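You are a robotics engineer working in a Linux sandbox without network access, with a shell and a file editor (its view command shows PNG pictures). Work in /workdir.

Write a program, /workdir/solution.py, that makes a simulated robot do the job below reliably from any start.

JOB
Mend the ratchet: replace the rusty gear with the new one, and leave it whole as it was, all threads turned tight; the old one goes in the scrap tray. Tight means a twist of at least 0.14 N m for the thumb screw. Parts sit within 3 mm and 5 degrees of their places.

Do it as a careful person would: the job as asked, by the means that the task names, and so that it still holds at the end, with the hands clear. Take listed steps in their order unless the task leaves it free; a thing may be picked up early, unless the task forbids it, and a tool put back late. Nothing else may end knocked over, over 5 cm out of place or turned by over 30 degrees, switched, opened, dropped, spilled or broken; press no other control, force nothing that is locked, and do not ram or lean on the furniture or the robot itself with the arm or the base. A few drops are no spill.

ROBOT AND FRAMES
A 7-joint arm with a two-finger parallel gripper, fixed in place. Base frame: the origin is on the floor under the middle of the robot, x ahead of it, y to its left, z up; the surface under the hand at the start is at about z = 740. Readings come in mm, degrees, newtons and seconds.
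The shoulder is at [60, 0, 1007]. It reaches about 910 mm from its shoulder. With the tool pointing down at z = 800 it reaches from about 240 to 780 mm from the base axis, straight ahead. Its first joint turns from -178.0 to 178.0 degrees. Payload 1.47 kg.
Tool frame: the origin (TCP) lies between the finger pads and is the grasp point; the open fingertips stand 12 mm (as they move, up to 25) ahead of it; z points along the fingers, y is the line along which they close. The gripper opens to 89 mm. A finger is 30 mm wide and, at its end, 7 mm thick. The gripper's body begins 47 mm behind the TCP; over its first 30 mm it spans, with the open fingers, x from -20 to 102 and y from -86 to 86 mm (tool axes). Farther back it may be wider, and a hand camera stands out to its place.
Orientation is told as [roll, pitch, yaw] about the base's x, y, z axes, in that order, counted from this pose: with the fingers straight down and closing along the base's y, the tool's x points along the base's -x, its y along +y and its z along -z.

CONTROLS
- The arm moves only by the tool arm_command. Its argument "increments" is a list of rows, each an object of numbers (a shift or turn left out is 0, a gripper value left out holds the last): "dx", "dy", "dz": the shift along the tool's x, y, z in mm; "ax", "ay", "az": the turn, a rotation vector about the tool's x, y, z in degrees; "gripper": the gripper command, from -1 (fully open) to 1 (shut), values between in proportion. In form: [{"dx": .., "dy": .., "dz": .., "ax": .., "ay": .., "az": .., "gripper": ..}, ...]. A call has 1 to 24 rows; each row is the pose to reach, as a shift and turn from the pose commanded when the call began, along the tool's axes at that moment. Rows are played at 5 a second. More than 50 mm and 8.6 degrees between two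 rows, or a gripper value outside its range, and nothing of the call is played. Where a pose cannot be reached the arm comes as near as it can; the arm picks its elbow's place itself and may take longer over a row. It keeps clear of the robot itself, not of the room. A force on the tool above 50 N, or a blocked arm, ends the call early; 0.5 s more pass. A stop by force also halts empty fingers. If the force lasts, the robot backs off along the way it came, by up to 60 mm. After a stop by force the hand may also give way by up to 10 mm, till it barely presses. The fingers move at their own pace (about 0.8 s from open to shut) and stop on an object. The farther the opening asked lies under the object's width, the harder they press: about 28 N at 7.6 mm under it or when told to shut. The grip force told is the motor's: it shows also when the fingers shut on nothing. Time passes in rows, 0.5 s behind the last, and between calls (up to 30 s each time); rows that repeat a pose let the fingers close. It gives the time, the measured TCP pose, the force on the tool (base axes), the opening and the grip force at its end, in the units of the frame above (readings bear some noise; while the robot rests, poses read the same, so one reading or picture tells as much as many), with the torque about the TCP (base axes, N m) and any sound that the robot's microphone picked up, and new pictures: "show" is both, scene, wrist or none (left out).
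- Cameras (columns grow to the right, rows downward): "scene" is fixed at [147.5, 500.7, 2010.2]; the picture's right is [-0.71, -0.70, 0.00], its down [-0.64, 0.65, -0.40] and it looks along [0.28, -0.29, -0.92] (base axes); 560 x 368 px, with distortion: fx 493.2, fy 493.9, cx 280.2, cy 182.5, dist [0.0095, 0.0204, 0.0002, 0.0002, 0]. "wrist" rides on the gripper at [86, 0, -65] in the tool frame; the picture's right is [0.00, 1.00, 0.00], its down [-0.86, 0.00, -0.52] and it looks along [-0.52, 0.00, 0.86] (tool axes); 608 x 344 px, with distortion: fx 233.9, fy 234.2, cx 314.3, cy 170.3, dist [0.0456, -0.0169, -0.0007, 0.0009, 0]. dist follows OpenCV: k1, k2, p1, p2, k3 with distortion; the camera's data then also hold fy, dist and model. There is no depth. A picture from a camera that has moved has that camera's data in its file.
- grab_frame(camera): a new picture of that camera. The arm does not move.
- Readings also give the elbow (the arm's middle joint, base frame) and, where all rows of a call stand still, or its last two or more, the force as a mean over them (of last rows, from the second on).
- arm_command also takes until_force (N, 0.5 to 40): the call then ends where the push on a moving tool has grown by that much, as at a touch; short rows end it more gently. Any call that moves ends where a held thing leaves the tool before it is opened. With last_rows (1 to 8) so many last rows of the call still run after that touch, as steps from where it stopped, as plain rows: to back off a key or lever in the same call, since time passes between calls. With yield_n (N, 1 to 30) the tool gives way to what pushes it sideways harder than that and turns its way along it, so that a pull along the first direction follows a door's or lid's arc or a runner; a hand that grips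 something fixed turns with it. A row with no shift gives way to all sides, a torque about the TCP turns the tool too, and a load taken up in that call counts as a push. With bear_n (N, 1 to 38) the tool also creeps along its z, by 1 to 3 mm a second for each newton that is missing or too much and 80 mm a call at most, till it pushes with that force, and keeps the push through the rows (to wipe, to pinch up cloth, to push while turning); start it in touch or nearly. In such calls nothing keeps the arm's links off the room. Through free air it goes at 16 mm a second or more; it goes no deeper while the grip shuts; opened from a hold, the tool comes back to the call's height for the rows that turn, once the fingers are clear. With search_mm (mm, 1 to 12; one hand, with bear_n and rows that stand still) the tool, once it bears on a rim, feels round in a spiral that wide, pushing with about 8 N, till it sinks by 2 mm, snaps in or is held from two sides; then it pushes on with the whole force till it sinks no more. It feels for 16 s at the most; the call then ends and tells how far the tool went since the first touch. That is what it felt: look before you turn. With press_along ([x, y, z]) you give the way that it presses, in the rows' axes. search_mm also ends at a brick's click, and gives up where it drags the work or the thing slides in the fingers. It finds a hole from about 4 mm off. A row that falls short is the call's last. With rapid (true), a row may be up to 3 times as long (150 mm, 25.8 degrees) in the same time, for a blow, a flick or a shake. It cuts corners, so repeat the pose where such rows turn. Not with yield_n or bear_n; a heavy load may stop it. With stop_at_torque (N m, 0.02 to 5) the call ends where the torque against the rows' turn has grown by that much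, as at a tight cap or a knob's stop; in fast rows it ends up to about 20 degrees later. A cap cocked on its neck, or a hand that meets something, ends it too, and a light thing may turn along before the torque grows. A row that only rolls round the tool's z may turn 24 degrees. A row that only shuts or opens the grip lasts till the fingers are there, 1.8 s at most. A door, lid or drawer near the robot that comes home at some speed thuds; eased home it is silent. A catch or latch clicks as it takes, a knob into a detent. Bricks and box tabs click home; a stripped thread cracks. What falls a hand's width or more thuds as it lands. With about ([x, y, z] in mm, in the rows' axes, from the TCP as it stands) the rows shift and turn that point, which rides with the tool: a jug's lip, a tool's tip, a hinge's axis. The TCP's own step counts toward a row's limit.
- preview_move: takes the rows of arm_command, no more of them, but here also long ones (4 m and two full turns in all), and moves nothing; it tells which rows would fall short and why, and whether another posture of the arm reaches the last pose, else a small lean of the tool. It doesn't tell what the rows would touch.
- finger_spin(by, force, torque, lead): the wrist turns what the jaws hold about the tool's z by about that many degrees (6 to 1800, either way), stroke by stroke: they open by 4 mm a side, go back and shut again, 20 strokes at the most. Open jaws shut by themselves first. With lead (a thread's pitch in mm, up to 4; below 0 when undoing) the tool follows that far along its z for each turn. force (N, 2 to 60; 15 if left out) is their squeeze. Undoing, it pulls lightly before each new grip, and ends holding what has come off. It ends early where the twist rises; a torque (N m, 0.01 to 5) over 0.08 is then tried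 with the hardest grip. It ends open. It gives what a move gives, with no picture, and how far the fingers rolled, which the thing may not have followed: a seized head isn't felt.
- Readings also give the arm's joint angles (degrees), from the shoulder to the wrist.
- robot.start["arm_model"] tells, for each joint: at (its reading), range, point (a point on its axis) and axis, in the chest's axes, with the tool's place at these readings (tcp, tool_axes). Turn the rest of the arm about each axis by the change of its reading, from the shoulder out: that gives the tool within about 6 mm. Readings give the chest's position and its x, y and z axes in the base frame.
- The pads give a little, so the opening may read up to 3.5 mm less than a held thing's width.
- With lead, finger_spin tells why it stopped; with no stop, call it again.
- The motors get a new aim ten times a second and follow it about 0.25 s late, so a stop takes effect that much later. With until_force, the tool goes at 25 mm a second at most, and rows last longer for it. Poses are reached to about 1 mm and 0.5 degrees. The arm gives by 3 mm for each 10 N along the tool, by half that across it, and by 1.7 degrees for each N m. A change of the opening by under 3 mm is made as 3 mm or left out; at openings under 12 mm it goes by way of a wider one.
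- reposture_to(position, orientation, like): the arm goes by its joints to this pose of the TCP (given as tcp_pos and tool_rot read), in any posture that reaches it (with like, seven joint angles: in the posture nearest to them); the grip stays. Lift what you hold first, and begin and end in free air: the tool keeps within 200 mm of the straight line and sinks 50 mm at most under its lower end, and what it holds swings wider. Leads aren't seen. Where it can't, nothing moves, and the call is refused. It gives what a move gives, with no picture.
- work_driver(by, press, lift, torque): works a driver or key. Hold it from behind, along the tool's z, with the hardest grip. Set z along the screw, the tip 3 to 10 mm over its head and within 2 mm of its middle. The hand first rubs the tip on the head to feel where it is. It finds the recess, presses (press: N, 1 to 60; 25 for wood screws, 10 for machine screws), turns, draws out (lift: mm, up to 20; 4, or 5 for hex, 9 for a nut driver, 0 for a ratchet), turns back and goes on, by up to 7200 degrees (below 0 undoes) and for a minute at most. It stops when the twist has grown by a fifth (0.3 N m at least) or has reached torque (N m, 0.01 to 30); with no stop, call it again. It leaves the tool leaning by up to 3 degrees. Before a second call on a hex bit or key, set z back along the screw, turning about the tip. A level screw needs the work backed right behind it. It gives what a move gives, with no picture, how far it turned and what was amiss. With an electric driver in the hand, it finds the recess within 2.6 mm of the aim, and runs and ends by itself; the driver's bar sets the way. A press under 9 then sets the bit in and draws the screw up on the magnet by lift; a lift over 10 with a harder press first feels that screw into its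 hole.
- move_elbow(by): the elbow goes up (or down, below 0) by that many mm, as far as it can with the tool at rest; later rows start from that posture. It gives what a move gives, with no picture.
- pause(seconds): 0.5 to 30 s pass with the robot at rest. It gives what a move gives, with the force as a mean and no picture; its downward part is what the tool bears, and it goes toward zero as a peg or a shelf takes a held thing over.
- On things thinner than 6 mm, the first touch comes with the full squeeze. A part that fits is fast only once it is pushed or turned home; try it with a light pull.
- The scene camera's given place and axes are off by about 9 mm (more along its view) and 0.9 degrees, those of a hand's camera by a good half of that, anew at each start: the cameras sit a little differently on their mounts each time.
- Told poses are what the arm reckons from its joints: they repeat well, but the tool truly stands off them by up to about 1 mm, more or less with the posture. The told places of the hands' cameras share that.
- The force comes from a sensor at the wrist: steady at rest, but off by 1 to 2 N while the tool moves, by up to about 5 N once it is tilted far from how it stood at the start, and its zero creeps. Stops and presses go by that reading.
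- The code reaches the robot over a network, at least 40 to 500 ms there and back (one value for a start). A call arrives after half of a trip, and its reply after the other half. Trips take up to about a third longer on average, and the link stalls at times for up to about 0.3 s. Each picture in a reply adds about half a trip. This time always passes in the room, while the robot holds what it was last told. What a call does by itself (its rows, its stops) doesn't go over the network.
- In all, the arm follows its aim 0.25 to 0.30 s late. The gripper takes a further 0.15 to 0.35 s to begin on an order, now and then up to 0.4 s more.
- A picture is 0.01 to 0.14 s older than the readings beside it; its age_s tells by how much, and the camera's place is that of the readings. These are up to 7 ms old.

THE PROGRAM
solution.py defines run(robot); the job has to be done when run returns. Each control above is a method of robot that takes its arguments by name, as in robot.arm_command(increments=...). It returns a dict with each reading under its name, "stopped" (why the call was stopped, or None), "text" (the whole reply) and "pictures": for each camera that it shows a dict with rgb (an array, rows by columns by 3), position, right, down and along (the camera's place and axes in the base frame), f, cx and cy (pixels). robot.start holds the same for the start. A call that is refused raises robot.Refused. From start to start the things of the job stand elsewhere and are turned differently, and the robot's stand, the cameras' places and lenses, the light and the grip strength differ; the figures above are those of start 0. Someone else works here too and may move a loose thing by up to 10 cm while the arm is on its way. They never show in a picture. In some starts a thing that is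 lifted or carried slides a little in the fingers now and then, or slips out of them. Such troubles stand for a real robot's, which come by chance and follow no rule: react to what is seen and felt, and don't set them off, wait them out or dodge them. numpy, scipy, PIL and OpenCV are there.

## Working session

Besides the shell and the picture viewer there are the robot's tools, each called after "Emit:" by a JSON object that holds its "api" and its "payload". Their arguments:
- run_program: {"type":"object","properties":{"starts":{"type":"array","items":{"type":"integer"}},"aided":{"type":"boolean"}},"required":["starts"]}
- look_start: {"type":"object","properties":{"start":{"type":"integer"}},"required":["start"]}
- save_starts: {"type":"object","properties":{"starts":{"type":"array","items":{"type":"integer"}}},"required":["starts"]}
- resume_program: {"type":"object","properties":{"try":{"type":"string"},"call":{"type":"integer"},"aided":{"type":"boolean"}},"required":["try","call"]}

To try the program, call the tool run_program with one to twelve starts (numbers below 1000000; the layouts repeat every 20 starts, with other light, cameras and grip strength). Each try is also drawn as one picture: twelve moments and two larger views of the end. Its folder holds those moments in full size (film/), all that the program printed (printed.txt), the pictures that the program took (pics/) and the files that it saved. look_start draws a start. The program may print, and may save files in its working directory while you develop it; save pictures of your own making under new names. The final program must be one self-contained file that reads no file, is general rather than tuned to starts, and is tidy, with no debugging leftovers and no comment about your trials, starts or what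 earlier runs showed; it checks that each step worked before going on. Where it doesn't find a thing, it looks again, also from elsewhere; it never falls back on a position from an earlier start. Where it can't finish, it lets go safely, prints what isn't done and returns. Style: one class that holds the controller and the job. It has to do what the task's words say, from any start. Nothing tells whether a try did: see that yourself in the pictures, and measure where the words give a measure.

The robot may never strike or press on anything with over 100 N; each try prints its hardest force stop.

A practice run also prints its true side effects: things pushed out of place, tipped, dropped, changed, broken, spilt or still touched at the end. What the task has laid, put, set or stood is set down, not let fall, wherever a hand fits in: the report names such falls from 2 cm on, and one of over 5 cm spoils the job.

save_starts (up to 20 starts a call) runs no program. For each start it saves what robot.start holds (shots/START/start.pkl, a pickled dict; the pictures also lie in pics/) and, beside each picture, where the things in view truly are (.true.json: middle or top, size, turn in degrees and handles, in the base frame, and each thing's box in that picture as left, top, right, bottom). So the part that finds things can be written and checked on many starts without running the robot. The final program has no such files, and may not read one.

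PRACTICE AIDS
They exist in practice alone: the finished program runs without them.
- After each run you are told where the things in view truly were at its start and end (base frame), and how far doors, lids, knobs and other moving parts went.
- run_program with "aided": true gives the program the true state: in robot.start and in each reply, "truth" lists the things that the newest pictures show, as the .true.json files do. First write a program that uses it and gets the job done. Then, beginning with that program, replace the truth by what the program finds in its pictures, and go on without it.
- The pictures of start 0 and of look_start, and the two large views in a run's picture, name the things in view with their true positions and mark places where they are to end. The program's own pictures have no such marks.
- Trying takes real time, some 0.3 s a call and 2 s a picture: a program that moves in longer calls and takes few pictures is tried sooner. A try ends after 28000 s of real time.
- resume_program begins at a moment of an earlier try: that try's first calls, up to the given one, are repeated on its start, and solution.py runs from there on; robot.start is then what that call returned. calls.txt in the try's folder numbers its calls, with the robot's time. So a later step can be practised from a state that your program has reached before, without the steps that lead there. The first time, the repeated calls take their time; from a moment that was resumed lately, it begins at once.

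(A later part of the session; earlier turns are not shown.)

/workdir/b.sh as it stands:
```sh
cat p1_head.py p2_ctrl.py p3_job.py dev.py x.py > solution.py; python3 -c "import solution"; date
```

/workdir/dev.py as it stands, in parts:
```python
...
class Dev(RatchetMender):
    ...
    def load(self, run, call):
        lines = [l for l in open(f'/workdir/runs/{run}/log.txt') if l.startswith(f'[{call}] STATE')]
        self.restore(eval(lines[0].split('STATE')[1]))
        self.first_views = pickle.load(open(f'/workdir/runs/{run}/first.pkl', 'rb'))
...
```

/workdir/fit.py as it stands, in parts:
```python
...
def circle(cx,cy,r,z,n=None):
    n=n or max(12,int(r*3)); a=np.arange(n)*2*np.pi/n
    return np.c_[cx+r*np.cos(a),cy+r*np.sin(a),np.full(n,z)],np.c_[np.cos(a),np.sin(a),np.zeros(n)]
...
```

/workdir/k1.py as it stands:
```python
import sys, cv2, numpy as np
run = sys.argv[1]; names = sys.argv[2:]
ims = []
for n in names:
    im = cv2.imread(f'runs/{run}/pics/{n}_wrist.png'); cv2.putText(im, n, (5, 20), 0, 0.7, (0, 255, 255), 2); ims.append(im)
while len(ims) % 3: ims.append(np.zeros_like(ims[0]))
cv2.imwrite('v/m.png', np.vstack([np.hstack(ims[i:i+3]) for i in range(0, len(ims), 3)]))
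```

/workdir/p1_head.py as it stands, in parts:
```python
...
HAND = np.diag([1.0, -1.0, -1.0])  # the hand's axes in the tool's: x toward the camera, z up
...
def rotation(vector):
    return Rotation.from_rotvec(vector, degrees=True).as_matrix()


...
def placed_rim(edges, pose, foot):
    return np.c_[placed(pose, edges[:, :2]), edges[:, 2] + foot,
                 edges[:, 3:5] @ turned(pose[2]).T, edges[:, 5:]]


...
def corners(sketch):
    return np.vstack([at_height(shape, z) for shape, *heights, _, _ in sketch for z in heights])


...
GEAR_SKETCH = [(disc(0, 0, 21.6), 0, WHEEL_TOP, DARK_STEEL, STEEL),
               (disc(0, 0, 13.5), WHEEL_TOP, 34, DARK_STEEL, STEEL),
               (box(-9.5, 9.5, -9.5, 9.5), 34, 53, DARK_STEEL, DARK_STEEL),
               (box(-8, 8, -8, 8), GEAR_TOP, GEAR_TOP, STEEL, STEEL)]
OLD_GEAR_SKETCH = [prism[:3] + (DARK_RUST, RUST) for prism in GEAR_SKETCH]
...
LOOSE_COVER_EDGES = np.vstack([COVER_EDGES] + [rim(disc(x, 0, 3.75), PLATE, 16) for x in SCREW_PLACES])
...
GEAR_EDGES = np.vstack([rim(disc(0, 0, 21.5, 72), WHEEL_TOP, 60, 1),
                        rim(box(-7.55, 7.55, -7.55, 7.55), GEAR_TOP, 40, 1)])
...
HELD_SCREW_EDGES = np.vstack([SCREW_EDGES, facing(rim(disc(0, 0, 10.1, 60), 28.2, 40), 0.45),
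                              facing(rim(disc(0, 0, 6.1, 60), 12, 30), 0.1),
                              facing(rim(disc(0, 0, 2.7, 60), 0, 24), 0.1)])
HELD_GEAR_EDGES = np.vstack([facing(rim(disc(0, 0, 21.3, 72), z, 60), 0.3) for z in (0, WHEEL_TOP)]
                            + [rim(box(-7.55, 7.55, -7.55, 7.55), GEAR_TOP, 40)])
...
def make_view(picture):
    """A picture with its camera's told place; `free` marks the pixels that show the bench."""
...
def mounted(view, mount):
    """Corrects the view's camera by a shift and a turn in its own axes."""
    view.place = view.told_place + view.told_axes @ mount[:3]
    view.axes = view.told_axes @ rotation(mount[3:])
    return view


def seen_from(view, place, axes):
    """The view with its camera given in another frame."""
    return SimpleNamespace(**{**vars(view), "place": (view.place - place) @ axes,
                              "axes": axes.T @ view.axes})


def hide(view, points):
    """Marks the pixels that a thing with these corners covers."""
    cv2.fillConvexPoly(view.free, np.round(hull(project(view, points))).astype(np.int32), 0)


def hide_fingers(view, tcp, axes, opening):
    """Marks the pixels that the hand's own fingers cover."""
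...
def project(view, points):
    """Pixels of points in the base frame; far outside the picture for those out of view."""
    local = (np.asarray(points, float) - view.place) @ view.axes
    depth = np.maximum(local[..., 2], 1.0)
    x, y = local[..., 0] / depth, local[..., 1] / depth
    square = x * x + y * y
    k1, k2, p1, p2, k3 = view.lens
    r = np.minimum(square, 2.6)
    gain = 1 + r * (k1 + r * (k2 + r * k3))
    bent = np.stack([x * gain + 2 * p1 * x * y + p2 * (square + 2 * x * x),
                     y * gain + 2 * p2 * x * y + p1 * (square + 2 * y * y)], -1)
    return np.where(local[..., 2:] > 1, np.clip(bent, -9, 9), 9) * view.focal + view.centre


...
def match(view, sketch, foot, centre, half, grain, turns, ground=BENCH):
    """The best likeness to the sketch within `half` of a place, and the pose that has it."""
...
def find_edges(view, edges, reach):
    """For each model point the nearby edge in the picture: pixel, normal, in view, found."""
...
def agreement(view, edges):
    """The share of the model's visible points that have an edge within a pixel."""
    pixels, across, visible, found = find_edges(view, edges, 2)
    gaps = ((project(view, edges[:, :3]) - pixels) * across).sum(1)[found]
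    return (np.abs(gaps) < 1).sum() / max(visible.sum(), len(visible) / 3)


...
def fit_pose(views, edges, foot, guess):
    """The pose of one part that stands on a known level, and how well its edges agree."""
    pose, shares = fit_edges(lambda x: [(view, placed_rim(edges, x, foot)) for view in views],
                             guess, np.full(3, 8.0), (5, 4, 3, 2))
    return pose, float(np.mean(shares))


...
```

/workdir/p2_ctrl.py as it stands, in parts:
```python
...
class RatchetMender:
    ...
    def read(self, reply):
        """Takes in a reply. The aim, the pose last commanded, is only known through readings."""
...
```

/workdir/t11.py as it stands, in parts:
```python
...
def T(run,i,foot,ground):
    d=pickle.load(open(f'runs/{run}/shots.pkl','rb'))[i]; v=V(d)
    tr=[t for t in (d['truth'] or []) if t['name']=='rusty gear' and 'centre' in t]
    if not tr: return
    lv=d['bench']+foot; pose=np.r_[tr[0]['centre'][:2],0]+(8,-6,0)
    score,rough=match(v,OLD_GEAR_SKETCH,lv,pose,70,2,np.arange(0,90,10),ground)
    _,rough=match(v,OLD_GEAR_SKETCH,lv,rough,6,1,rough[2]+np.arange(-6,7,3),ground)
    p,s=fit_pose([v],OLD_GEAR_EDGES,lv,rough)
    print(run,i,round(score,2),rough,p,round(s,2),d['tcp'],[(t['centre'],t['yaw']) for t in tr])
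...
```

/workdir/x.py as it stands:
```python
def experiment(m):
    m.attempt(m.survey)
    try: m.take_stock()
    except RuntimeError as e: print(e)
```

```bash
cd /workdir && cat > k2.py <<'E'
import json, sys, cv2, numpy as np
exec(open('p1_head.py').read())
np.set_printoptions(precision=2, suppress=True)
def load(run, n, mount):
    d = json.load(open(f'runs/{run}/pics/{n}_wrist.json')); d['rgb'] = cv2.imread(f'runs/{run}/pics/{n}_wrist.png')[..., ::-1]
    return mounted(make_view(d), np.array(mount))
mount = [-3.86, 6.47, 3.6, 0.34, 0.34, -0.3]; bench = 739.3
ims = []
for n in ('049', '051', '062', '064'):
    v = load('040_start132', n, mount)
    pose = np.array([486, 252, 0.])
    score, pose = match(v, GEAR_SKETCH, bench, pose, 70, 2, np.arange(0, 90, 10))
    s2, pose = match(v, GEAR_SKETCH, bench, pose, 6, 1, pose[2] + np.arange(-6, 7, 3))
    fitted, share = fit_pose([v], GEAR_EDGES, bench, pose)
    print(n, score, s2, pose, fitted, share, agreement(v, placed_rim(GEAR_EDGES[:60], fitted, bench)), agreement(v, placed_rim(GEAR_EDGES[60:], fitted, bench)))
    px = project(v, placed_rim(GEAR_EDGES, fitted, bench)[:, :3]); c = px.mean(0).astype(int)
    im = cv2.resize(v.rgb[c[1]-50:c[1]+50, c[0]-50:c[0]+50, ::-1], None, fx=5, fy=5, interpolation=cv2.INTER_CUBIC)
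    for p in px: cv2.circle(im, tuple(((p - c + 50.5) * 5).astype(int)), 2, (0, 0, 255), -1)
    ims.append(im)
cv2.imwrite('v/m.png', np.hstack(ims))
E
python3 k2.py
```

```text
049 0.7856288552284241 0.8217899799346924 [485.17 252.56  56.  ] [484.99 252.23  57.48] 0.91 0.85 1.0
051 0.7823063731193542 0.8161140084266663 [485.11 252.46  57.  ] [484.93 252.13  57.43] 0.9 0.8333333333333334 1.0
062 0.8133710622787476 0.8812052011489868 [485.3  252.73  56.  ] [485.49 252.57  57.49] 0.86 0.7666666666666667 1.0
064 0.8011001348495483 0.8633787631988525 [485.3  252.73  56.  ] [485.31 252.59  57.37] 0.88 0.8 1.0
```

View /workdir/v/m.png

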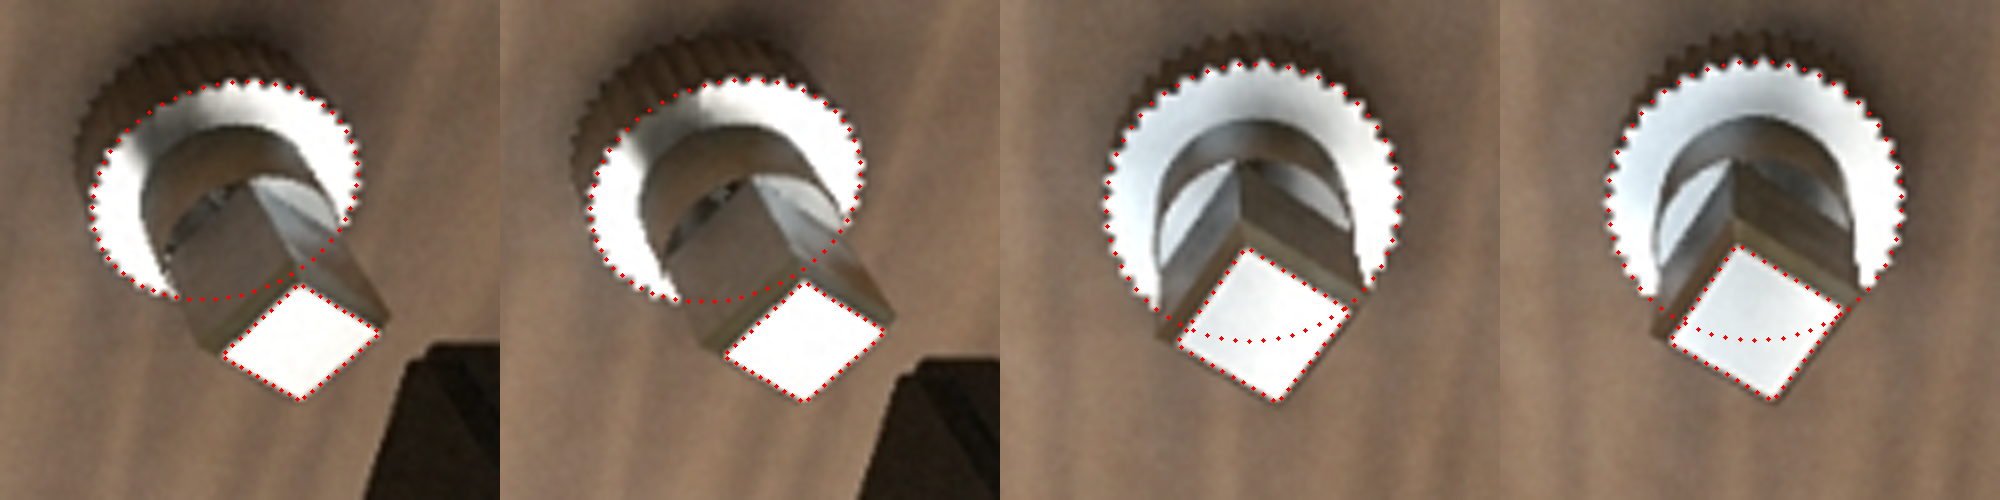

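```bash
cd /workdir && cat > k3.py <<'E'
exec(open('k2.py').read().split('ims = []')[0])
ims = []
for n in ('049', '062', '064'):
    v = load('040_start132', n, mount)
    pts = np.array([629.7, -9.3, bench + 19]) + corners(OLD_GEAR_SKETCH) * (1.2, 1.2, 1)
    d = (pts - v.place) @ v.axes[:, 2]
    hide(v, pts); print(n, d.min(), d.max(), 1 - v.free.mean())
    ims.append(v.rgb[..., ::-1] // (3 - 2 * v.free[..., None]))
cv2.imwrite('v/m.png', np.hstack(ims))
E
python3 k3.py
```

```text
049 6.436319519829966 71.95669229687489 0.0
062 -16.17851338245817 49.31885373139128 0.4819461444308446
064 -16.46810022565704 49.02572472489484 0.4819461444308446
```

View /workdir/v/m.png

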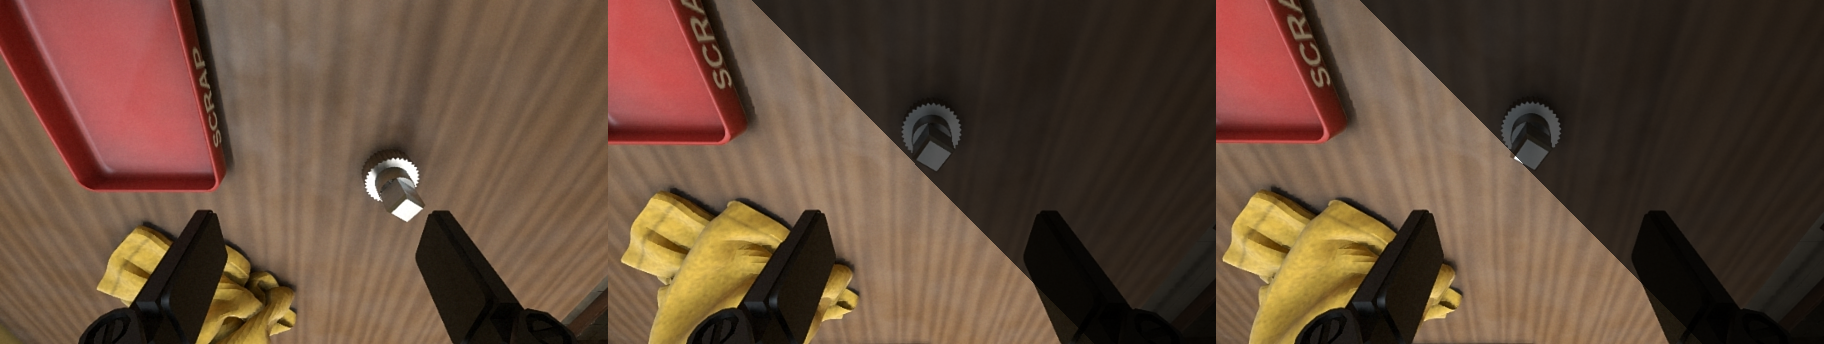

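```bash
cd /workdir && python3 - <<'E'
s = open('p1_head.py').read()
old = s[s.index('    depth = np.maximum(local[..., 2], 1.0)\n'):s.index('    square = x * x + y * y\n')]
s = s.replace(old, '    x, y = (np.clip(local[..., k] / np.maximum(local[..., 2], 1.0), -9, 9) for k in (0, 1))\n')
s = s.replace('    return np.where(local[..., 2:] > 1, np.clip(bent, -9, 9), 9) * view.focal + view.centre\n', '    return bent * view.focal + view.centre\n')
open('p1_head.py', 'w').write(s)
E
grep -n -A14 '^def project(' p1_head.py; python3 k3.py; echo 'def experiment(m): m.mend()' > x.py; sh b.sh
```

```text
348:def project(view, points):
349-    """Pixels of points in the base frame; far outside the picture for those out of view."""
350-    local = (np.asarray(points, float) - view.place) @ view.axes
351-    x, y = (np.clip(local[..., k] / np.maximum(local[..., 2], 1.0), -9, 9) for k in (0, 1))
352-    square = x * x + y * y
353-    k1, k2, p1, p2, k3 = view.lens
354-    r = np.minimum(square, 2.6)
355-    gain = 1 + r * (k1 + r * (k2 + r * k3))
356-    bent = np.stack([x * gain + 2 * p1 * x * y + p2 * (square + 2 * x * x),
357-                     y * gain + 2 * p2 * x * y + p1 * (square + 2 * y * y)], -1)
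358-    return bent * view.focal + view.centre
359-
360-
361-def sample(image, pixels, how=cv2.INTER_LINEAR):
362-    pixels = pixels.astype(np.float32)
049 6.436319519829966 71.95669229687489 0.0
062 -16.17851338245817 49.31885373139128 0.0
064 -16.46810022565704 49.02572472489484 0.0
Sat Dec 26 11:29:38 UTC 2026
```

Emit:
{"api": "run_program", "payload": {"starts": [128,129,132]}}

```text
start 128: the program ran to its end; ended at 1410 s after 341 calls; force stops 0; side effects: none; picture: runs/042_start128/film.png
truly, at the start (base frame, mm): new gear middle [617.0, 196.0, 767.0], turned -112.0 degrees; cover plate middle [680.0, 32.0, 785.0], turned -90.0 degrees; thumb screw middle [680.0, 82.0, 791.0], turned -90.0 degrees; thumb screw middle [680.0, -12.0, 791.0], turned -90.0 degrees; rusty gear middle [680.0, 40.0, 786.0], turned -90.0 degrees; scrap tray top [730.0, 240.0, 744.0], turned -90.0 degrees; ratchet body middle [680.0, -133.0, 765.0], turned -90.0 degrees
truly, at the end (base frame, mm): new gear middle [680.0, 40.0, 786.0], turned -90.0 degrees; cover plate middle [679.0, 32.0, 785.0], turned -90.0 degrees; thumb screw middle [679.0, 82.0, 791.0], turned 170.0 degrees; thumb screw middle [680.0, -12.0, 791.0], turned 161.0 degrees; rusty gear middle [728.0, 238.0, 771.0], turned -90.0 degrees; scrap tray top [730.0, 240.0, 744.0], turned -90.0 degrees; ratchet body middle [680.0, -134.0, 765.0], turned -90.0 degrees; ratchet leaflet middle [910.0, 75.0, 873.0], turned -87.0 degrees; scrap tray middle [730.0, 240.0, 752.0], turned -90.0 degrees
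The ratchet is mended.

start 129: the program ran to its end; ended at 1548 s after 398 calls; force stops 0; side effects: none; picture: runs/042_start129/film.png
truly, at the start (base frame, mm): new gear middle [507.0, 171.0, 767.0], turned 15.0 degrees; cover plate middle [630.0, 82.0, 785.0], turned -90.0 degrees; thumb screw middle [630.0, 132.0, 791.0], turned -90.0 degrees; thumb screw middle [630.0, 38.0, 791.0], turned -90.0 degrees; rusty gear middle [630.0, 90.0, 786.0], turned -90.0 degrees; scrap tray top [626.0, 225.0, 744.0], turned 5.0 degrees; ratchet body middle [630.0, -83.0, 765.0], turned -90.0 degrees
truly, at the end (base frame, mm): new gear middle [629.0, 90.0, 786.0], turned 0.0 degrees; cover plate middle [629.0, 82.0, 785.0], turned -90.0 degrees; thumb screw middle [629.0, 131.0, 791.0], turned -175.0 degrees; thumb screw middle [629.0, 37.0, 791.0], turned 178.0 degrees; rusty gear middle [626.0, 225.0, 771.0], turned -90.0 degrees; scrap tray top [626.0, 225.0, 744.0], turned 5.0 degrees; ratchet body middle [630.0, -84.0, 765.0], turned -90.0 degrees; ratchet leaflet middle [860.0, 29.0, 873.0], turned -94.0 degrees; scrap tray middle [626.0, 225.0, 752.0], turned 5.0 degrees
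Trouble: the cover isn't as it was seen.
The ratchet is mended.

start 132: the program ran to its end; ended at 1465 s after 338 calls; force stops 0; side effects: none; picture: runs/042_start132/film.png
truly, at the start (base frame, mm): new gear middle [549.0, 211.0, 767.0], turned 146.0 degrees; cover plate middle [630.0, -17.0, 785.0], turned -90.0 degrees; thumb screw middle [630.0, 32.0, 791.0], turned -90.0 degrees; thumb screw middle [630.0, -62.0, 791.0], turned -90.0 degrees; rusty gear middle [630.0, -10.0, 786.0], turned -90.0 degrees; scrap tray top [680.0, 190.0, 744.0], turned -90.0 degrees
truly, at the end (base frame, mm): new gear middle [630.0, -11.0, 786.0], turned 180.0 degrees; cover plate middle [630.0, -18.0, 785.0], turned -90.0 degrees; thumb screw middle [630.0, 32.0, 791.0], turned 172.0 degrees; thumb screw middle [630.0, -62.0, 791.0], turned 163.0 degrees; rusty gear middle [680.0, 189.0, 771.0], turned -90.0 degrees; scrap tray top [680.0, 190.0, 744.0], turned -90.0 degrees; ratchet body middle [630.0, -184.0, 765.0], turned -90.0 degrees; ratchet leaflet middle [855.0, -162.0, 873.0], turned -86.0 degrees; scrap tray middle [680.0, 190.0, 752.0], turned -90.0 degrees
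The ratchet is mended.
```

```bash
cd /workdir; grep -n 'TROUBLE' runs/042_start129/log.txt; n=$(grep -n TROUBLE runs/042_start129/log.txt | head -1 | cut -d: -f1); sed -n "$((n-22)),$((n+45))p" runs/042_start129/log.txt | grep -v STATE | cut -c1-200; grep -h "in hand" runs/042_start128/log.txt | grep "(3, 1.5" | cut -c1-160; ls runs/040_start128/pics | grep png | wc -l; cat runs/040_start128/printed.txt
```

```text
242:[217] TROUBLE fit_cover the cover isn't as it was seen
    #200 arm_command 2 {'until_force': 4} t582.0 [630.2, 89.4, 841.8] [0.6, -0.2, 90.3] F[-0.3, -0.1, -3.3] T0.0 w18.8/20.2 j0.0,98.3 e1240 (1s)
    #201 arm_command 2 {'until_force': 4} t583.1 [630.0, 89.4, 841.7] [0.2, 0.0, 89.8] F[-0.1, -0.1, -3.0] T0.0 w18.8/20.0 j-0.2,99.1 e1240 (1s)
    #202 arm_command 14 {'until_force': 4} t586.4 [630.2, 89.9, 820.3] [0.3, -0.2, 89.8] F[-0.4, -0.2, -1.8] T-0.01 w18.8/20.0 j-0.2,98.8 e1234 (3s) stopped in row 14: TOUCH
[202] lowered [629.88  90.23  19.4 ] 19.0
    #203 arm_command 1 {} t587.9 [630.2, 89.9, 820.4] [0.3, -0.2, 89.8] F[-0.1, -0.3, 0.1] T-0.01 w35.6/0.0 j-0.2,98.8 e1234 (1s)
    #204 arm_command 2 {} t589.0 [630.1, 89.7, 855.1] [0.2, -0.2, 89.8] F[0.0, -0.1, 0.0] T-0.01 w35.6/0.1 j-0.4,98.8 e1244 (1s)
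    #205 arm_command 2 {} t590.7 [629.8, 105.0, 854.3] [0.1, 0.0, 90.5] F[0.1, 0.0, 0.1] T-0.01 w88.8/0.0 j-0.1,99.9 e1242 (1s)
[206] spot the new gear [630.05  90.36 269.97] 0.81
[206] DONE fit_new_gear
    #207 arm_command 2 {} t592.0 [629.7, 105.0, 854.3] [0.1, 0.0, 90.5] F[0.0, 0.0, 0.1] T0.0 w88.8/0.1 j-0.1,99.9 e1242 (1s)
[208] body [629.73  90.08 270.26] 0.96
    #209 arm_command 10 {} t594.8 [420.5, -86.1, 855.4] [0.1, -0.1, 90.5] F[-0.3, 0.0, 0.2] T-0.01 w88.8/0.1 j-10.4,77.8 e1304 (1s)
[210] spot the cover [ 421.4  -101.01  270.61] 0.94
[210] room [0, 0, 0, 0, 0, 0, 0]
    #211 arm_command 2 {} t596.1 [421.4, -101.3, 854.4] [0.1, -0.1, 90.5] F[-0.2, -0.1, 0.0] T-0.01 w56.8/0.0 j-11.7,75.6 e1304 (1s)
    #212 arm_command 2 {} t597.2 [421.7, -100.8, 806.3] [0.1, 0.0, 90.5] F[-0.1, -0.2, 0.0] T0.0 w56.8/0.1 j-11.8,74.0 e1300 (1s)
    #213 arm_command 3 {'until_force': 6} t599.5 [421.9, -100.9, 770.7] [0.0, 0.0, 90.5] F[-0.1, -0.1, 0.2] T-0.01 w56.8/0.1 j-11.3,71.9 e1293 (1s)
    #214 arm_command 2 {'until_force': 6} t600.6 [421.9, -100.9, 770.8] [0.0, 0.0, 90.5] F[-0.1, 0.1, 0.1] T-0.01 w56.8/0.1 j-11.3,71.9 e1293 (1s)
    #215 arm_command 2 {'until_force': 6} t601.6 [420.6, -101.5, 769.8] [0.0, 0.0, 90.5] F[0.0, -0.3, 0.2] T-0.01 w56.8/0.1 j-11.4,71.7 e1293 (1s)
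    #216 arm_command 2 {'until_force': 6} t602.7 [421.9, -100.9, 770.7] [0.0, 0.0, 90.5] F[-0.1, -0.2, -0.1] T-0.01 w56.8/0.0 j-11.3,71.9 e1293 (1s)
[217] in hand the cover (3, 1.5, 3, 0.5, 4, 2) [  0.24  -0.25 -28.4    0.19   4.63  -1.73] 0.21
[217] TROUBLE fit_cover the cover isn't as it was seen
    #218 pause 0 {'seconds': 2} t605.5 [421.9, -100.9, 770.6] [0.0, 0.0, 90.5] F[-0.1, -0.2, 0.1] T-0.01 w56.8/0.1 j-11.3,71.9 e1293 (1s)
    #219 arm_command 1 {} t606.4 [421.9, -100.9, 770.6] [0.0, 0.0, 90.5] F[-0.2, -0.4, 0.0] T-0.01 w56.8/0.1 j-11.3,71.9 e1293 (0s)
    #220 arm_command 3 {'until_force': 15} t610.4 [421.2, -101.1, 854.8] [0.0, 0.0, 90.5] F[-0.3, -0.1, -0.2] T-0.01 w56.8/0.1 j-11.5,75.7 e1304 (2s)
    #221 arm_command 1 {} t611.3 [421.2, -100.9, 870.2] [-0.1, 0.0, 90.5] F[-0.1, -0.2, 0.1] T-0.02 w56.8/0.0 j-11.3,76.0 e1304 (1s)
    #222 arm_command 2 {} t612.9 [421.5, -120.6, 869.2] [-0.1, 0.0, 90.5] F[-0.2, 0.1, 0.1] T-0.01 w88.8/0.1 j-12.9,73.2 e1304 (1s)
    #224 arm_command 5 {} t614.8 [320.9, -42.2, 869.2] [-0.1, 0.1, 90.5] F[0.0, -0.1, 0.0] T-0.01 w88.8/0.0 j-5.4,83.5 e1277 (1s)
    #226 arm_command 20 {} t619.6 [408.6, -75.4, 870.1] [0.1, -0.1, -112.9] F[-0.4, -0.1, 0.0] T-0.01 w88.8/0.0 j-39.8,-67.5 e1299 (3s)
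    #227 arm_command 4 {} t621.0 [421.0, -81.2, 870.1] [0.0, -0.2, -90.0] F[-0.3, -0.2, 0.0] T-0.01 w88.8/0.1 j-46.7,-90.4 e1299 (1s)
[228] study [ 190.16 -209.18] 0.44 [454.98 -51.47 745.52] 9.75
    #229 arm_command 2 {} t632.7 [420.6, -81.4, 919.4] [0.0, 0.1, -89.6] F[-0.4, -0.5, 0.1] T-0.01 w88.8/0.1 j-42.8,-88.9 e1293 (5s)
    #230 arm_command 20 {} t637.5 [550.9, 85.1, 1024.1] [0.1, 0.0, 113.6] F[-0.1, -0.3, -0.1] T0.0 w88.8/0.0 j-18.6,75.2 e1296 (3s)
    #231 arm_command 4 {} t639.0 [569.9, 109.3, 1039.9] [0.0, 0.0, 90.2] F[-0.3, -0.3, -0.2] T-0.01 w88.8/0.1 j-18.5,99.9 e1289 (1s)
    #233 arm_command 6 {} t641.1 [559.0, 259.9, 1040.1] [0.0, 0.1, 90.2] F[0.0, -0.5, -0.1] T-0.01 w88.8/0.1 j-16.3,114.1 e1271 (1s)
    #235 arm_command 11 {} t644.2 [500.1, -61.1, 1038.9] [0.0, 0.0, 90.2] F[-0.2, -0.3, 0.2] T-0.01 w88.8/0.0 j-29.4,85.2 e1303 (2s)
    #237 arm_command 6 {} t646.2 [500.8, -210.3, 1039.7] [0.0, 0.0, 90.2] F[-0.2, -0.2, -0.1] T-0.01 w88.8/0.0 j-39.6,63.1 e1298 (1s)
[238] leads [ 190.16 -209.18] [array([ 185., -175.]), array([ 139., -169.]), array([  93., -167.]), array([ 169., -117.]), array([ 227., -117.]), array([63., -5.]), array([ -41., -107.]), array([-19.,
    #239 arm_command 7 {} t648.5 [456.2, -115.2, 869.7] [0.0, 0.0, 90.3] F[-0.1, -0.2, 0.0] T-0.01 w88.8/0.1 j-32.8,75.5 e1302 (1s)
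    #241 arm_command 5 {} t650.4 [355.4, -36.4, 869.5] [-0.1, 0.1, 90.2] F[0.0, -0.5, -0.1] T-0.01 w88.8/0.0 j-26.3,95.6 e1286 (1s)
    #243 arm_command 20 {} t655.2 [442.4, -71.0, 869.7] [-0.2, 0.1, -112.9] F[-0.3, 0.0, 0.0] T-0.02 w88.8/0.1 j-69.8,-58.6 e1289 (2s)
    #244 arm_command 4 {} t656.7 [455.9, -75.3, 870.2] [0.0, 0.1, -89.8] F[0.0, -0.1, -0.1] T-0.01 w88.8/0.1 j-78.3,-79.5 e1283 (1s)
[245] study [ 185. -175.] 0.89 [458.3  -42.7  739.73] 1.27
[245] room [0, 0, 0, 0, 0, 0, 0]
    #246 arm_command 20 {} t672.2 [457.9, -46.9, 857.2] [-0.1, 0.0, 111.6] F[0.1, -0.4, 0.5] T-0.01 w56.8/0.0 j-51.5,66.4 e1302 (7s)
    #247 arm_command 4 {} t673.7 [458.1, -42.8, 854.9] [-0.1, 0.0, 88.0] F[-0.1, -0.3, 0.0] T-0.01 w56.8/0.0 j-48.5,90.0 e1302 (1s)
    #248 arm_command 2 {} t674.8 [458.7, -42.7, 806.6] [-0.1, 0.0, 88.0] F[-0.4, -0.3, -0.2] T-0.02 w56.8/0.1 j-52.8,79.4 e1295 (1s)
    #249 arm_command 3 {'until_force': 6} t677.1 [458.3, -42.2, 769.6] [0.0, 0.0, 87.6] F[0.0, -0.4, 0.2] T-0.01 w56.8/0.1 j-45.8,70.5 e1282 (1s)
    #250 arm_command 2 {'until_force': 6} t678.2 [458.1, -41.8, 770.2] [0.0, 0.0, 87.6] F[-0.2, -0.3, 0.0] T-0.01 w56.8/0.0 j-46.0,70.7 e1282 (1s)
    #251 arm_command 2 {'until_force': 6} t679.3 [457.6, -43.1, 770.5] [0.0, 0.0, 88.1] F[0.0, -0.2, 0.0] T-0.01 w56.8/0.0 j-46.0,70.2 e1282 (1s)
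    #252 arm_command 2 {'until_force': 6} t680.4 [458.9, -42.4, 770.2] [0.0, 0.0, 88.1] F[-0.1, -0.5, 0.0] T-0.01 w56.8/0.1 j-45.8,70.1 e1282 (1s)
[253] in hand the cover (3, 1.5, 3, 0.5, 4, 2) [  0.09  -1.   -30.19   0.1   -0.66  -0.25] 0.87
    #254 arm_command 1 {} t682.6 [458.8, -42.4, 770.2] [0.0, 0.0, 88.1] F[0.4, -0.4, 0.2] T0.01 w39.9/19.8 j-45.8,70.1 e1282 (2s)
[255] in hand the cover (3, 1.5, 3, 0.5, 4, 2) [  0.3   -0.52 -30.02   0.14  -0.81  -0.36] 0.91
    #256 arm_command 6 {'until_force': 12} t684.7 [458.1, -42.6, 795.4] [0.0, -0.1, 87.7] F[-0.2, -0.3, -1.9] T-0.01 w39.9/20.2 j-50.8,76.8 e1292 (2s)
    #257 arm_command 4 {} t686.2 [458.4, -43.0, 850.2] [-0.1, -0.1, 88.1] F[0.2, -0.4, -1.8] T-0.02 w39.9/19.7 j-53.4,89.4 e1302 (1s)
    #258 arm_command 10 {} t688.9 [629.7, 90.5, 848.7] [0.1, -0.2, 90.6] F[-0.2, -0.3, -2.1] T-0.02 w39.9/20.4 j-39.6,82.1 e1227 (3s)
[259] in hand the cover (0, 0, 0, 0, 0, 0) [  0.3   -0.52 -30.02   0.14  -0.81  -0.36] 0.93
    #260 arm_command 2 {} t690.1 [629.6, 90.3, 848.2] [0.1, -0.2, 90.6] F[-0.1, -0.4, -2.0] T-0.01 w39.9/20.4 j-39.6,82.1 e1227 (1s)
[261] in hand the cover (0, 0, 0, 0, 0, 0) [  0.3   -0.52 -30.02   0.14  -0.81  -0.36] 0.9
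    #262 arm_command 9 {'until_force': 4} t692.8 [630.2, 89.8, 825.8] [0.3, 0.2, 90.6] F[-0.1, -0.3, -1.9] T-0.01 w39.9/19.1 j-38.3,81.5 e1219 (2s)
    #263 arm_command 2 {'until_force': 4} t693.9 [629.8, 90.0, 825.4] [-0.2, 0.4, 90.1] F[-0.1, -0.3, -1.8] T-0.01 w39.9/19.8 j-38.6,82.1 e1220 (1s)
    #264 arm_command 2 {'until_force': 4} t694.9 [630.3, 90.6, 824.7] [0.1, -0.3, 90.6] F[0.0, -0.3, -1.9] T-0.01 w39.9/19.7 j-38.1,81.1 e1219 (1s)
    #265 arm_command 2 {'until_force': 4} t696.0 [629.3, 90.9, 825.4] [-0.1, 0.4, 90.6] F[-0.1, -0.4, -1.8] T-0.01 w39.9/19.5 j-38.5,81.7 e1220 (1s)
    #266 arm_command 6 {'until_force': 4} t697.9 [630.3, 90.3, 810.8] [-0.4, -0.1, 90.5] F[-0.1, -0.4, -1.8] T-0.02 w39.9/20.0 j-37.3,80.6 e1215 (2s)
    #267 arm_command 2 {'until_force': 4} t699.0 [629.8, 90.4, 811.1] [0.4, 0.1, 90.5] F[-0.1, -0.4, -1.7] T-0.02 w39.9/20.0 j-37.3,81.0 e1214 (1s)
[45] in hand the outer thumb screw (3, 1.5, 3, 0.5, 4, 2) [ -3.27   0.58 -50.11   0.09   2.01  -0.21] 0.8
[91] in hand the inner thumb screw (3, 1.5, 3, 0.5, 4, 2) [ -0.28  -0.28 -48.9   -0.15   0.76  -0.11] 0.8
[143] in hand the cover (3, 1.5, 3, 0.5, 4, 2) [  0.21  -0.11 -29.77   0.15  -0.74  -0.1 ] 0.61
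[145] in hand the cover (3, 1.5, 3, 0.5, 4, 2) [  0.03   0.4  -29.58   0.27   0.13  -0.21] 0.57
[188] in hand the new gear (3, 1.5, 3, 0.5, 4, 2) [  0.08  -0.14 -60.9   -0.29  -0.42  -0.08] 0.99
[190] in hand the new gear (3, 1.5, 3, 0.5, 4, 2) [  0.08  -0.15 -61.04  -0.25  -0.46  -0.04] 0.99
[214] in hand the cover (3, 1.5, 3, 0.5, 4, 2) [  0.14   0.22 -30.72  -0.31  -0.33   0.4 ] 0.82
[216] in hand the cover (3, 1.5, 3, 0.5, 4, 2) [  0.31   0.06 -30.49  -0.37  -0.48   0.3 ] 0.89
[239] in hand the inner thumb screw (3, 1.5, 3, 0.5, 4, 2) [ -2.3    0.23 -51.03  -0.11   0.97  -0.05] 0.8
[241] in hand the inner thumb screw (3, 1.5, 3, 0.5, 4, 2) [ -2.94  -0.13 -51.41  -0.2    1.15  -0.05] 0.58
[255] in hand the inner thumb screw (3, 1.5, 3, 0.5, 4, 2) [  0.21  -0.33 -49.07   0.1    0.07  -0.14] 0.86
[262] in hand the outer thumb screw (3, 1.5, 3, 0.5, 4, 2) [ -1.43   0.31 -49.5    0.04   0.49   0.21] 0.78
[264] in hand the outer thumb screw (3, 1.5, 3, 0.5, 4, 2) [ -1.51  -0.09 -49.67  -0.11   0.43   0.19] 0.61
[278] in hand the outer thumb screw (3, 1.5, 3, 0.5, 4, 2) [  0.48  -0.22 -48.9   -0.19  -0.74  -0.19] 0.81
[285] in hand the outer thumb screw (3, 1.5, 3, 0.5, 4, 2) [ -0.38  -0.25 -49.76  -0.09   0.37  -0.21] 0.86
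[306] in hand the outer thumb screw (3, 1.5, 3, 0.5, 4, 2) [ -2.16  -0.09 -50.72   0.1    1.69  -0.21] 0.79
[312] in hand the inner thumb screw (3, 1.5, 3, 0.5, 4, 2) [  0.32  -0.42 -49.17   0.03  -0.13  -0.24] 0.95
[339] in hand the inner thumb screw (3, 1.5, 3, 0.5, 4, 2) [ -1.53  -0.59 -49.68   0.07   0.68  -0.01] 0.82
90
Trouble: the cover isn't as it was seen.
Trouble: the inner thumb screw isn't as it was seen.
Trouble: the inner thumb screw isn't as it was seen.
The ratchet is mended.
```

```bash
cd /workdir && cat > k4.py <<'E'
import pickle, re, sys
exec(open('p1_head.py').read())
np.set_printoptions(precision=2, suppress=True)
run = sys.argv[1]; ns = sys.argv[2:]
shots = {s['name'].split()[0]: s for s in pickle.load(open(f'runs/{run}/shots.pkl', 'rb'))}
log = open(f'runs/{run}/log.txt').read().split('\n')
ims = []
for n in ns:
    s = shots[n]; v = mounted(make_view(s), s['mount']); hide_fingers(v, s['tcp'], s['axes'], s['w'])
    l = [l for l in log if l.startswith(f'[{n}] in hand')][-1]
    x = np.array(re.findall(r'\[([^\]]*)\]', l)[-1].split(), float)
    E = HELD_SCREW_EDGES if 'screw' in l else LOOSE_COVER_EDGES if 'cover' in l else HELD_GEAR_EDGES
    hand = s['axes'] @ HAND
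    w = seen_from(v, s['tcp'] + hand @ x[:3], hand @ rotation(x[3:]))
    px = project(w, E[:, :3]); c = np.array([314, 195]); k = 3; H = 90
    im = cv2.resize(v.rgb[c[1]-H:c[1]+H, c[0]-H:c[0]+H, ::-1], None, fx=k, fy=k, interpolation=cv2.INTER_CUBIC)
    pixels, across, visible, found = find_edges(w, E, 2)
    gaps = ((px - pixels) * across).sum(1)
    for p, vi, f, g in zip(px, visible, found, gaps):
        cv2.circle(im, tuple(((p - c + H + .5) * k).astype(int)), 1, (255, 0, 0) if not vi else (0, 255, 0) if f and abs(g) < 1 else (0, 0, 255), -1)
    cv2.putText(im, f'{n} {x} {l.split()[-1]}', (5, 20), 0, 0.5, (0, 255, 255), 1)
    ims.append(im)
while len(ims) % 3: ims.append(np.zeros_like(ims[0]))
cv2.imwrite('v/m.png', np.vstack([np.hstack(ims[i:i+3]) for i in range(0, len(ims), 3)]))
E
python3 k4.py 042_start128 45 91 143 239 241 306; cat runs/040_start128/calls.txt | awk '{print $1,$4}' | grep -n pause
```

```text
215:215 pause
274:274 pause
323:323 pause
```

View /workdir/v/m.png

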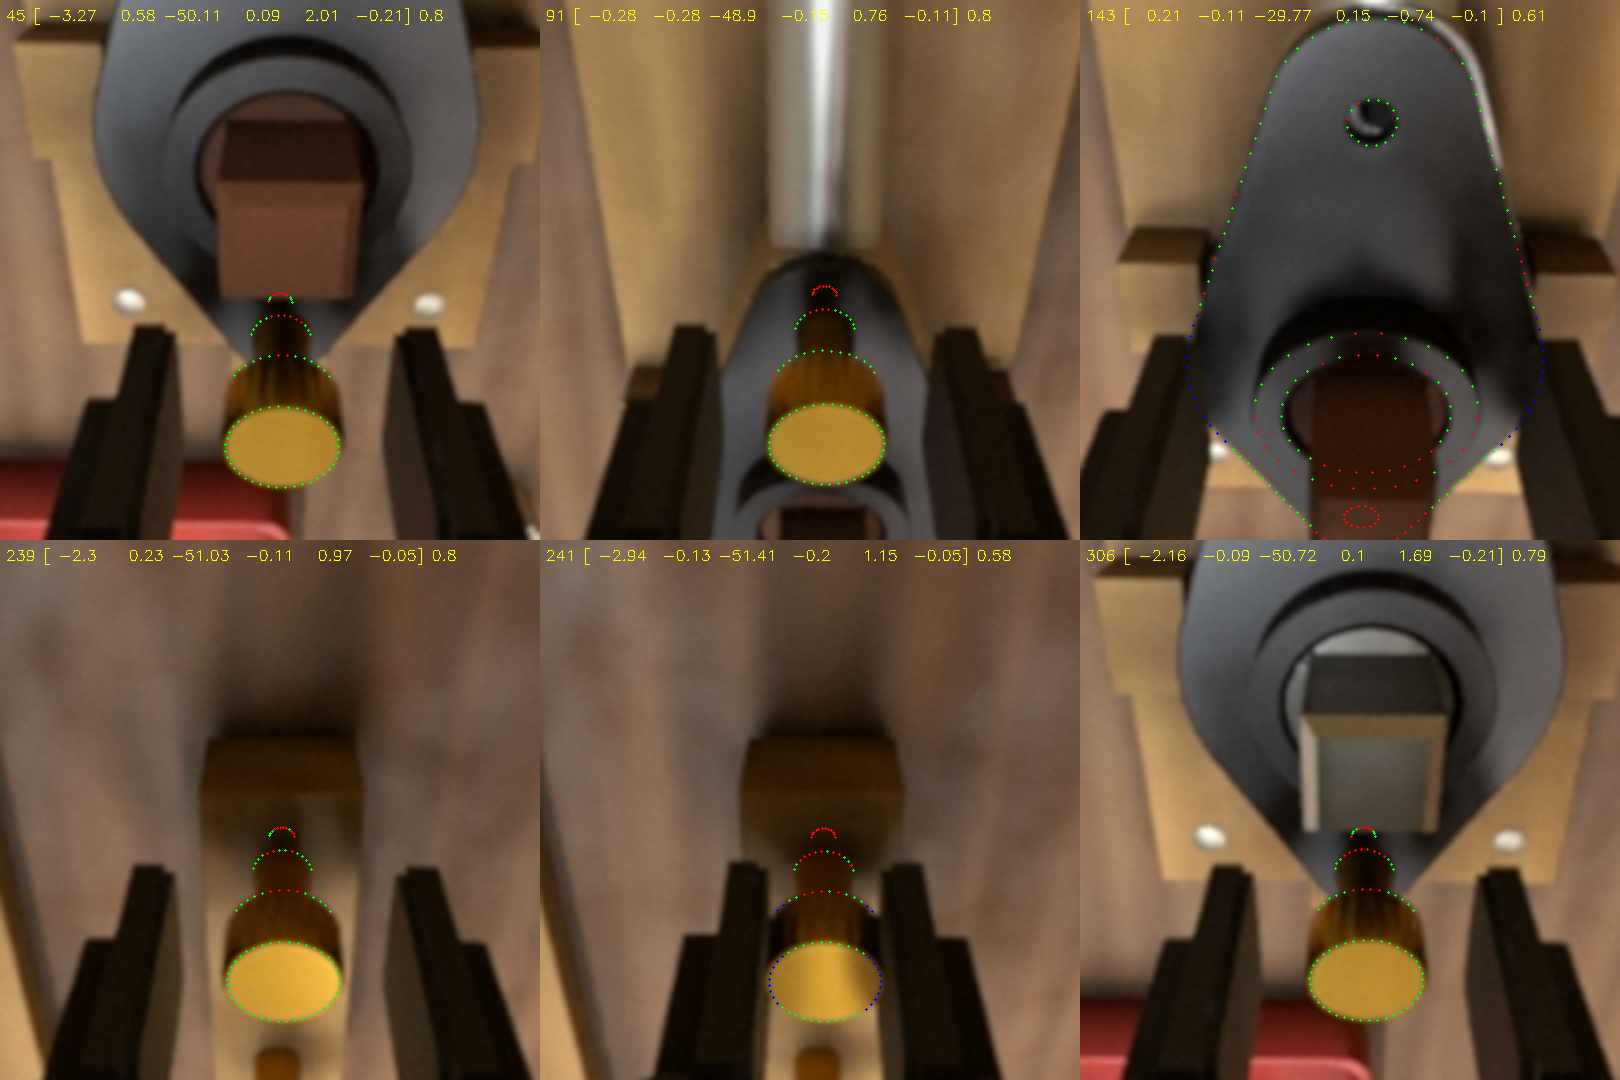

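```bash
cd /workdir && python3 - <<'E'
import os
calls = [l.split() for l in open('runs/040_start128/calls.txt')]
g = [c[0] for c in calls if c[3] == 'grab_frame']
p = sorted(f[:3] for f in os.listdir('runs/040_start128/pics') if f.endswith('wrist.png'))[1:]
print(len(g), len(p))
print([(a, b) for a, b in zip(g, p) if 205 < int(a) < 345])
print([(c[0], c[3]) for c in calls if c[3] == 'finger_spin'])
E
```

```text
88 88
[('207', '231'), ('209', '233'), ('214', '238'), ('220', '245'), ('222', '247'), ('225', '250'), ('230', '255'), ('232', '257'), ('236', '262'), ('238', '264'), ('247', '273'), ('249', '275'), ('255', '281'), ('257', '283'), ('261', '288'), ('263', '290'), ('273', '301'), ('279', '307'), ('281', '309'), ('284', '312'), ('287', '315'), ('290', '318'), ('292', '320'), ('295', '324'), ('300', '329'), ('302', '331'), ('306', '335'), ('308', '337'), ('316', '345'), ('322', '352'), ('328', '358'), ('330', '360'), ('333', '363'), ('336', '366'), ('342', '372')]
[('47', 'finger_spin'), ('49', 'finger_spin'), ('97', 'finger_spin'), ('102', 'finger_spin'), ('267', 'finger_spin'), ('347', 'finger_spin'), ('376', 'finger_spin'), ('396', 'finger_spin'), ('398', 'finger_spin'), ('401', 'finger_spin'), ('404', 'finger_spin'), ('409', 'finger_spin'), ('428', 'finger_spin'), ('430', 'finger_spin'), ('432', 'finger_spin'), ('437', 'finger_spin'), ('440', 'finger_spin')]
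```

```bash
cd /workdir && python3 k1.py 040_start128 233 238 275 283 290 301 307 324 331 337 352 358
```

```text
(no output)
```

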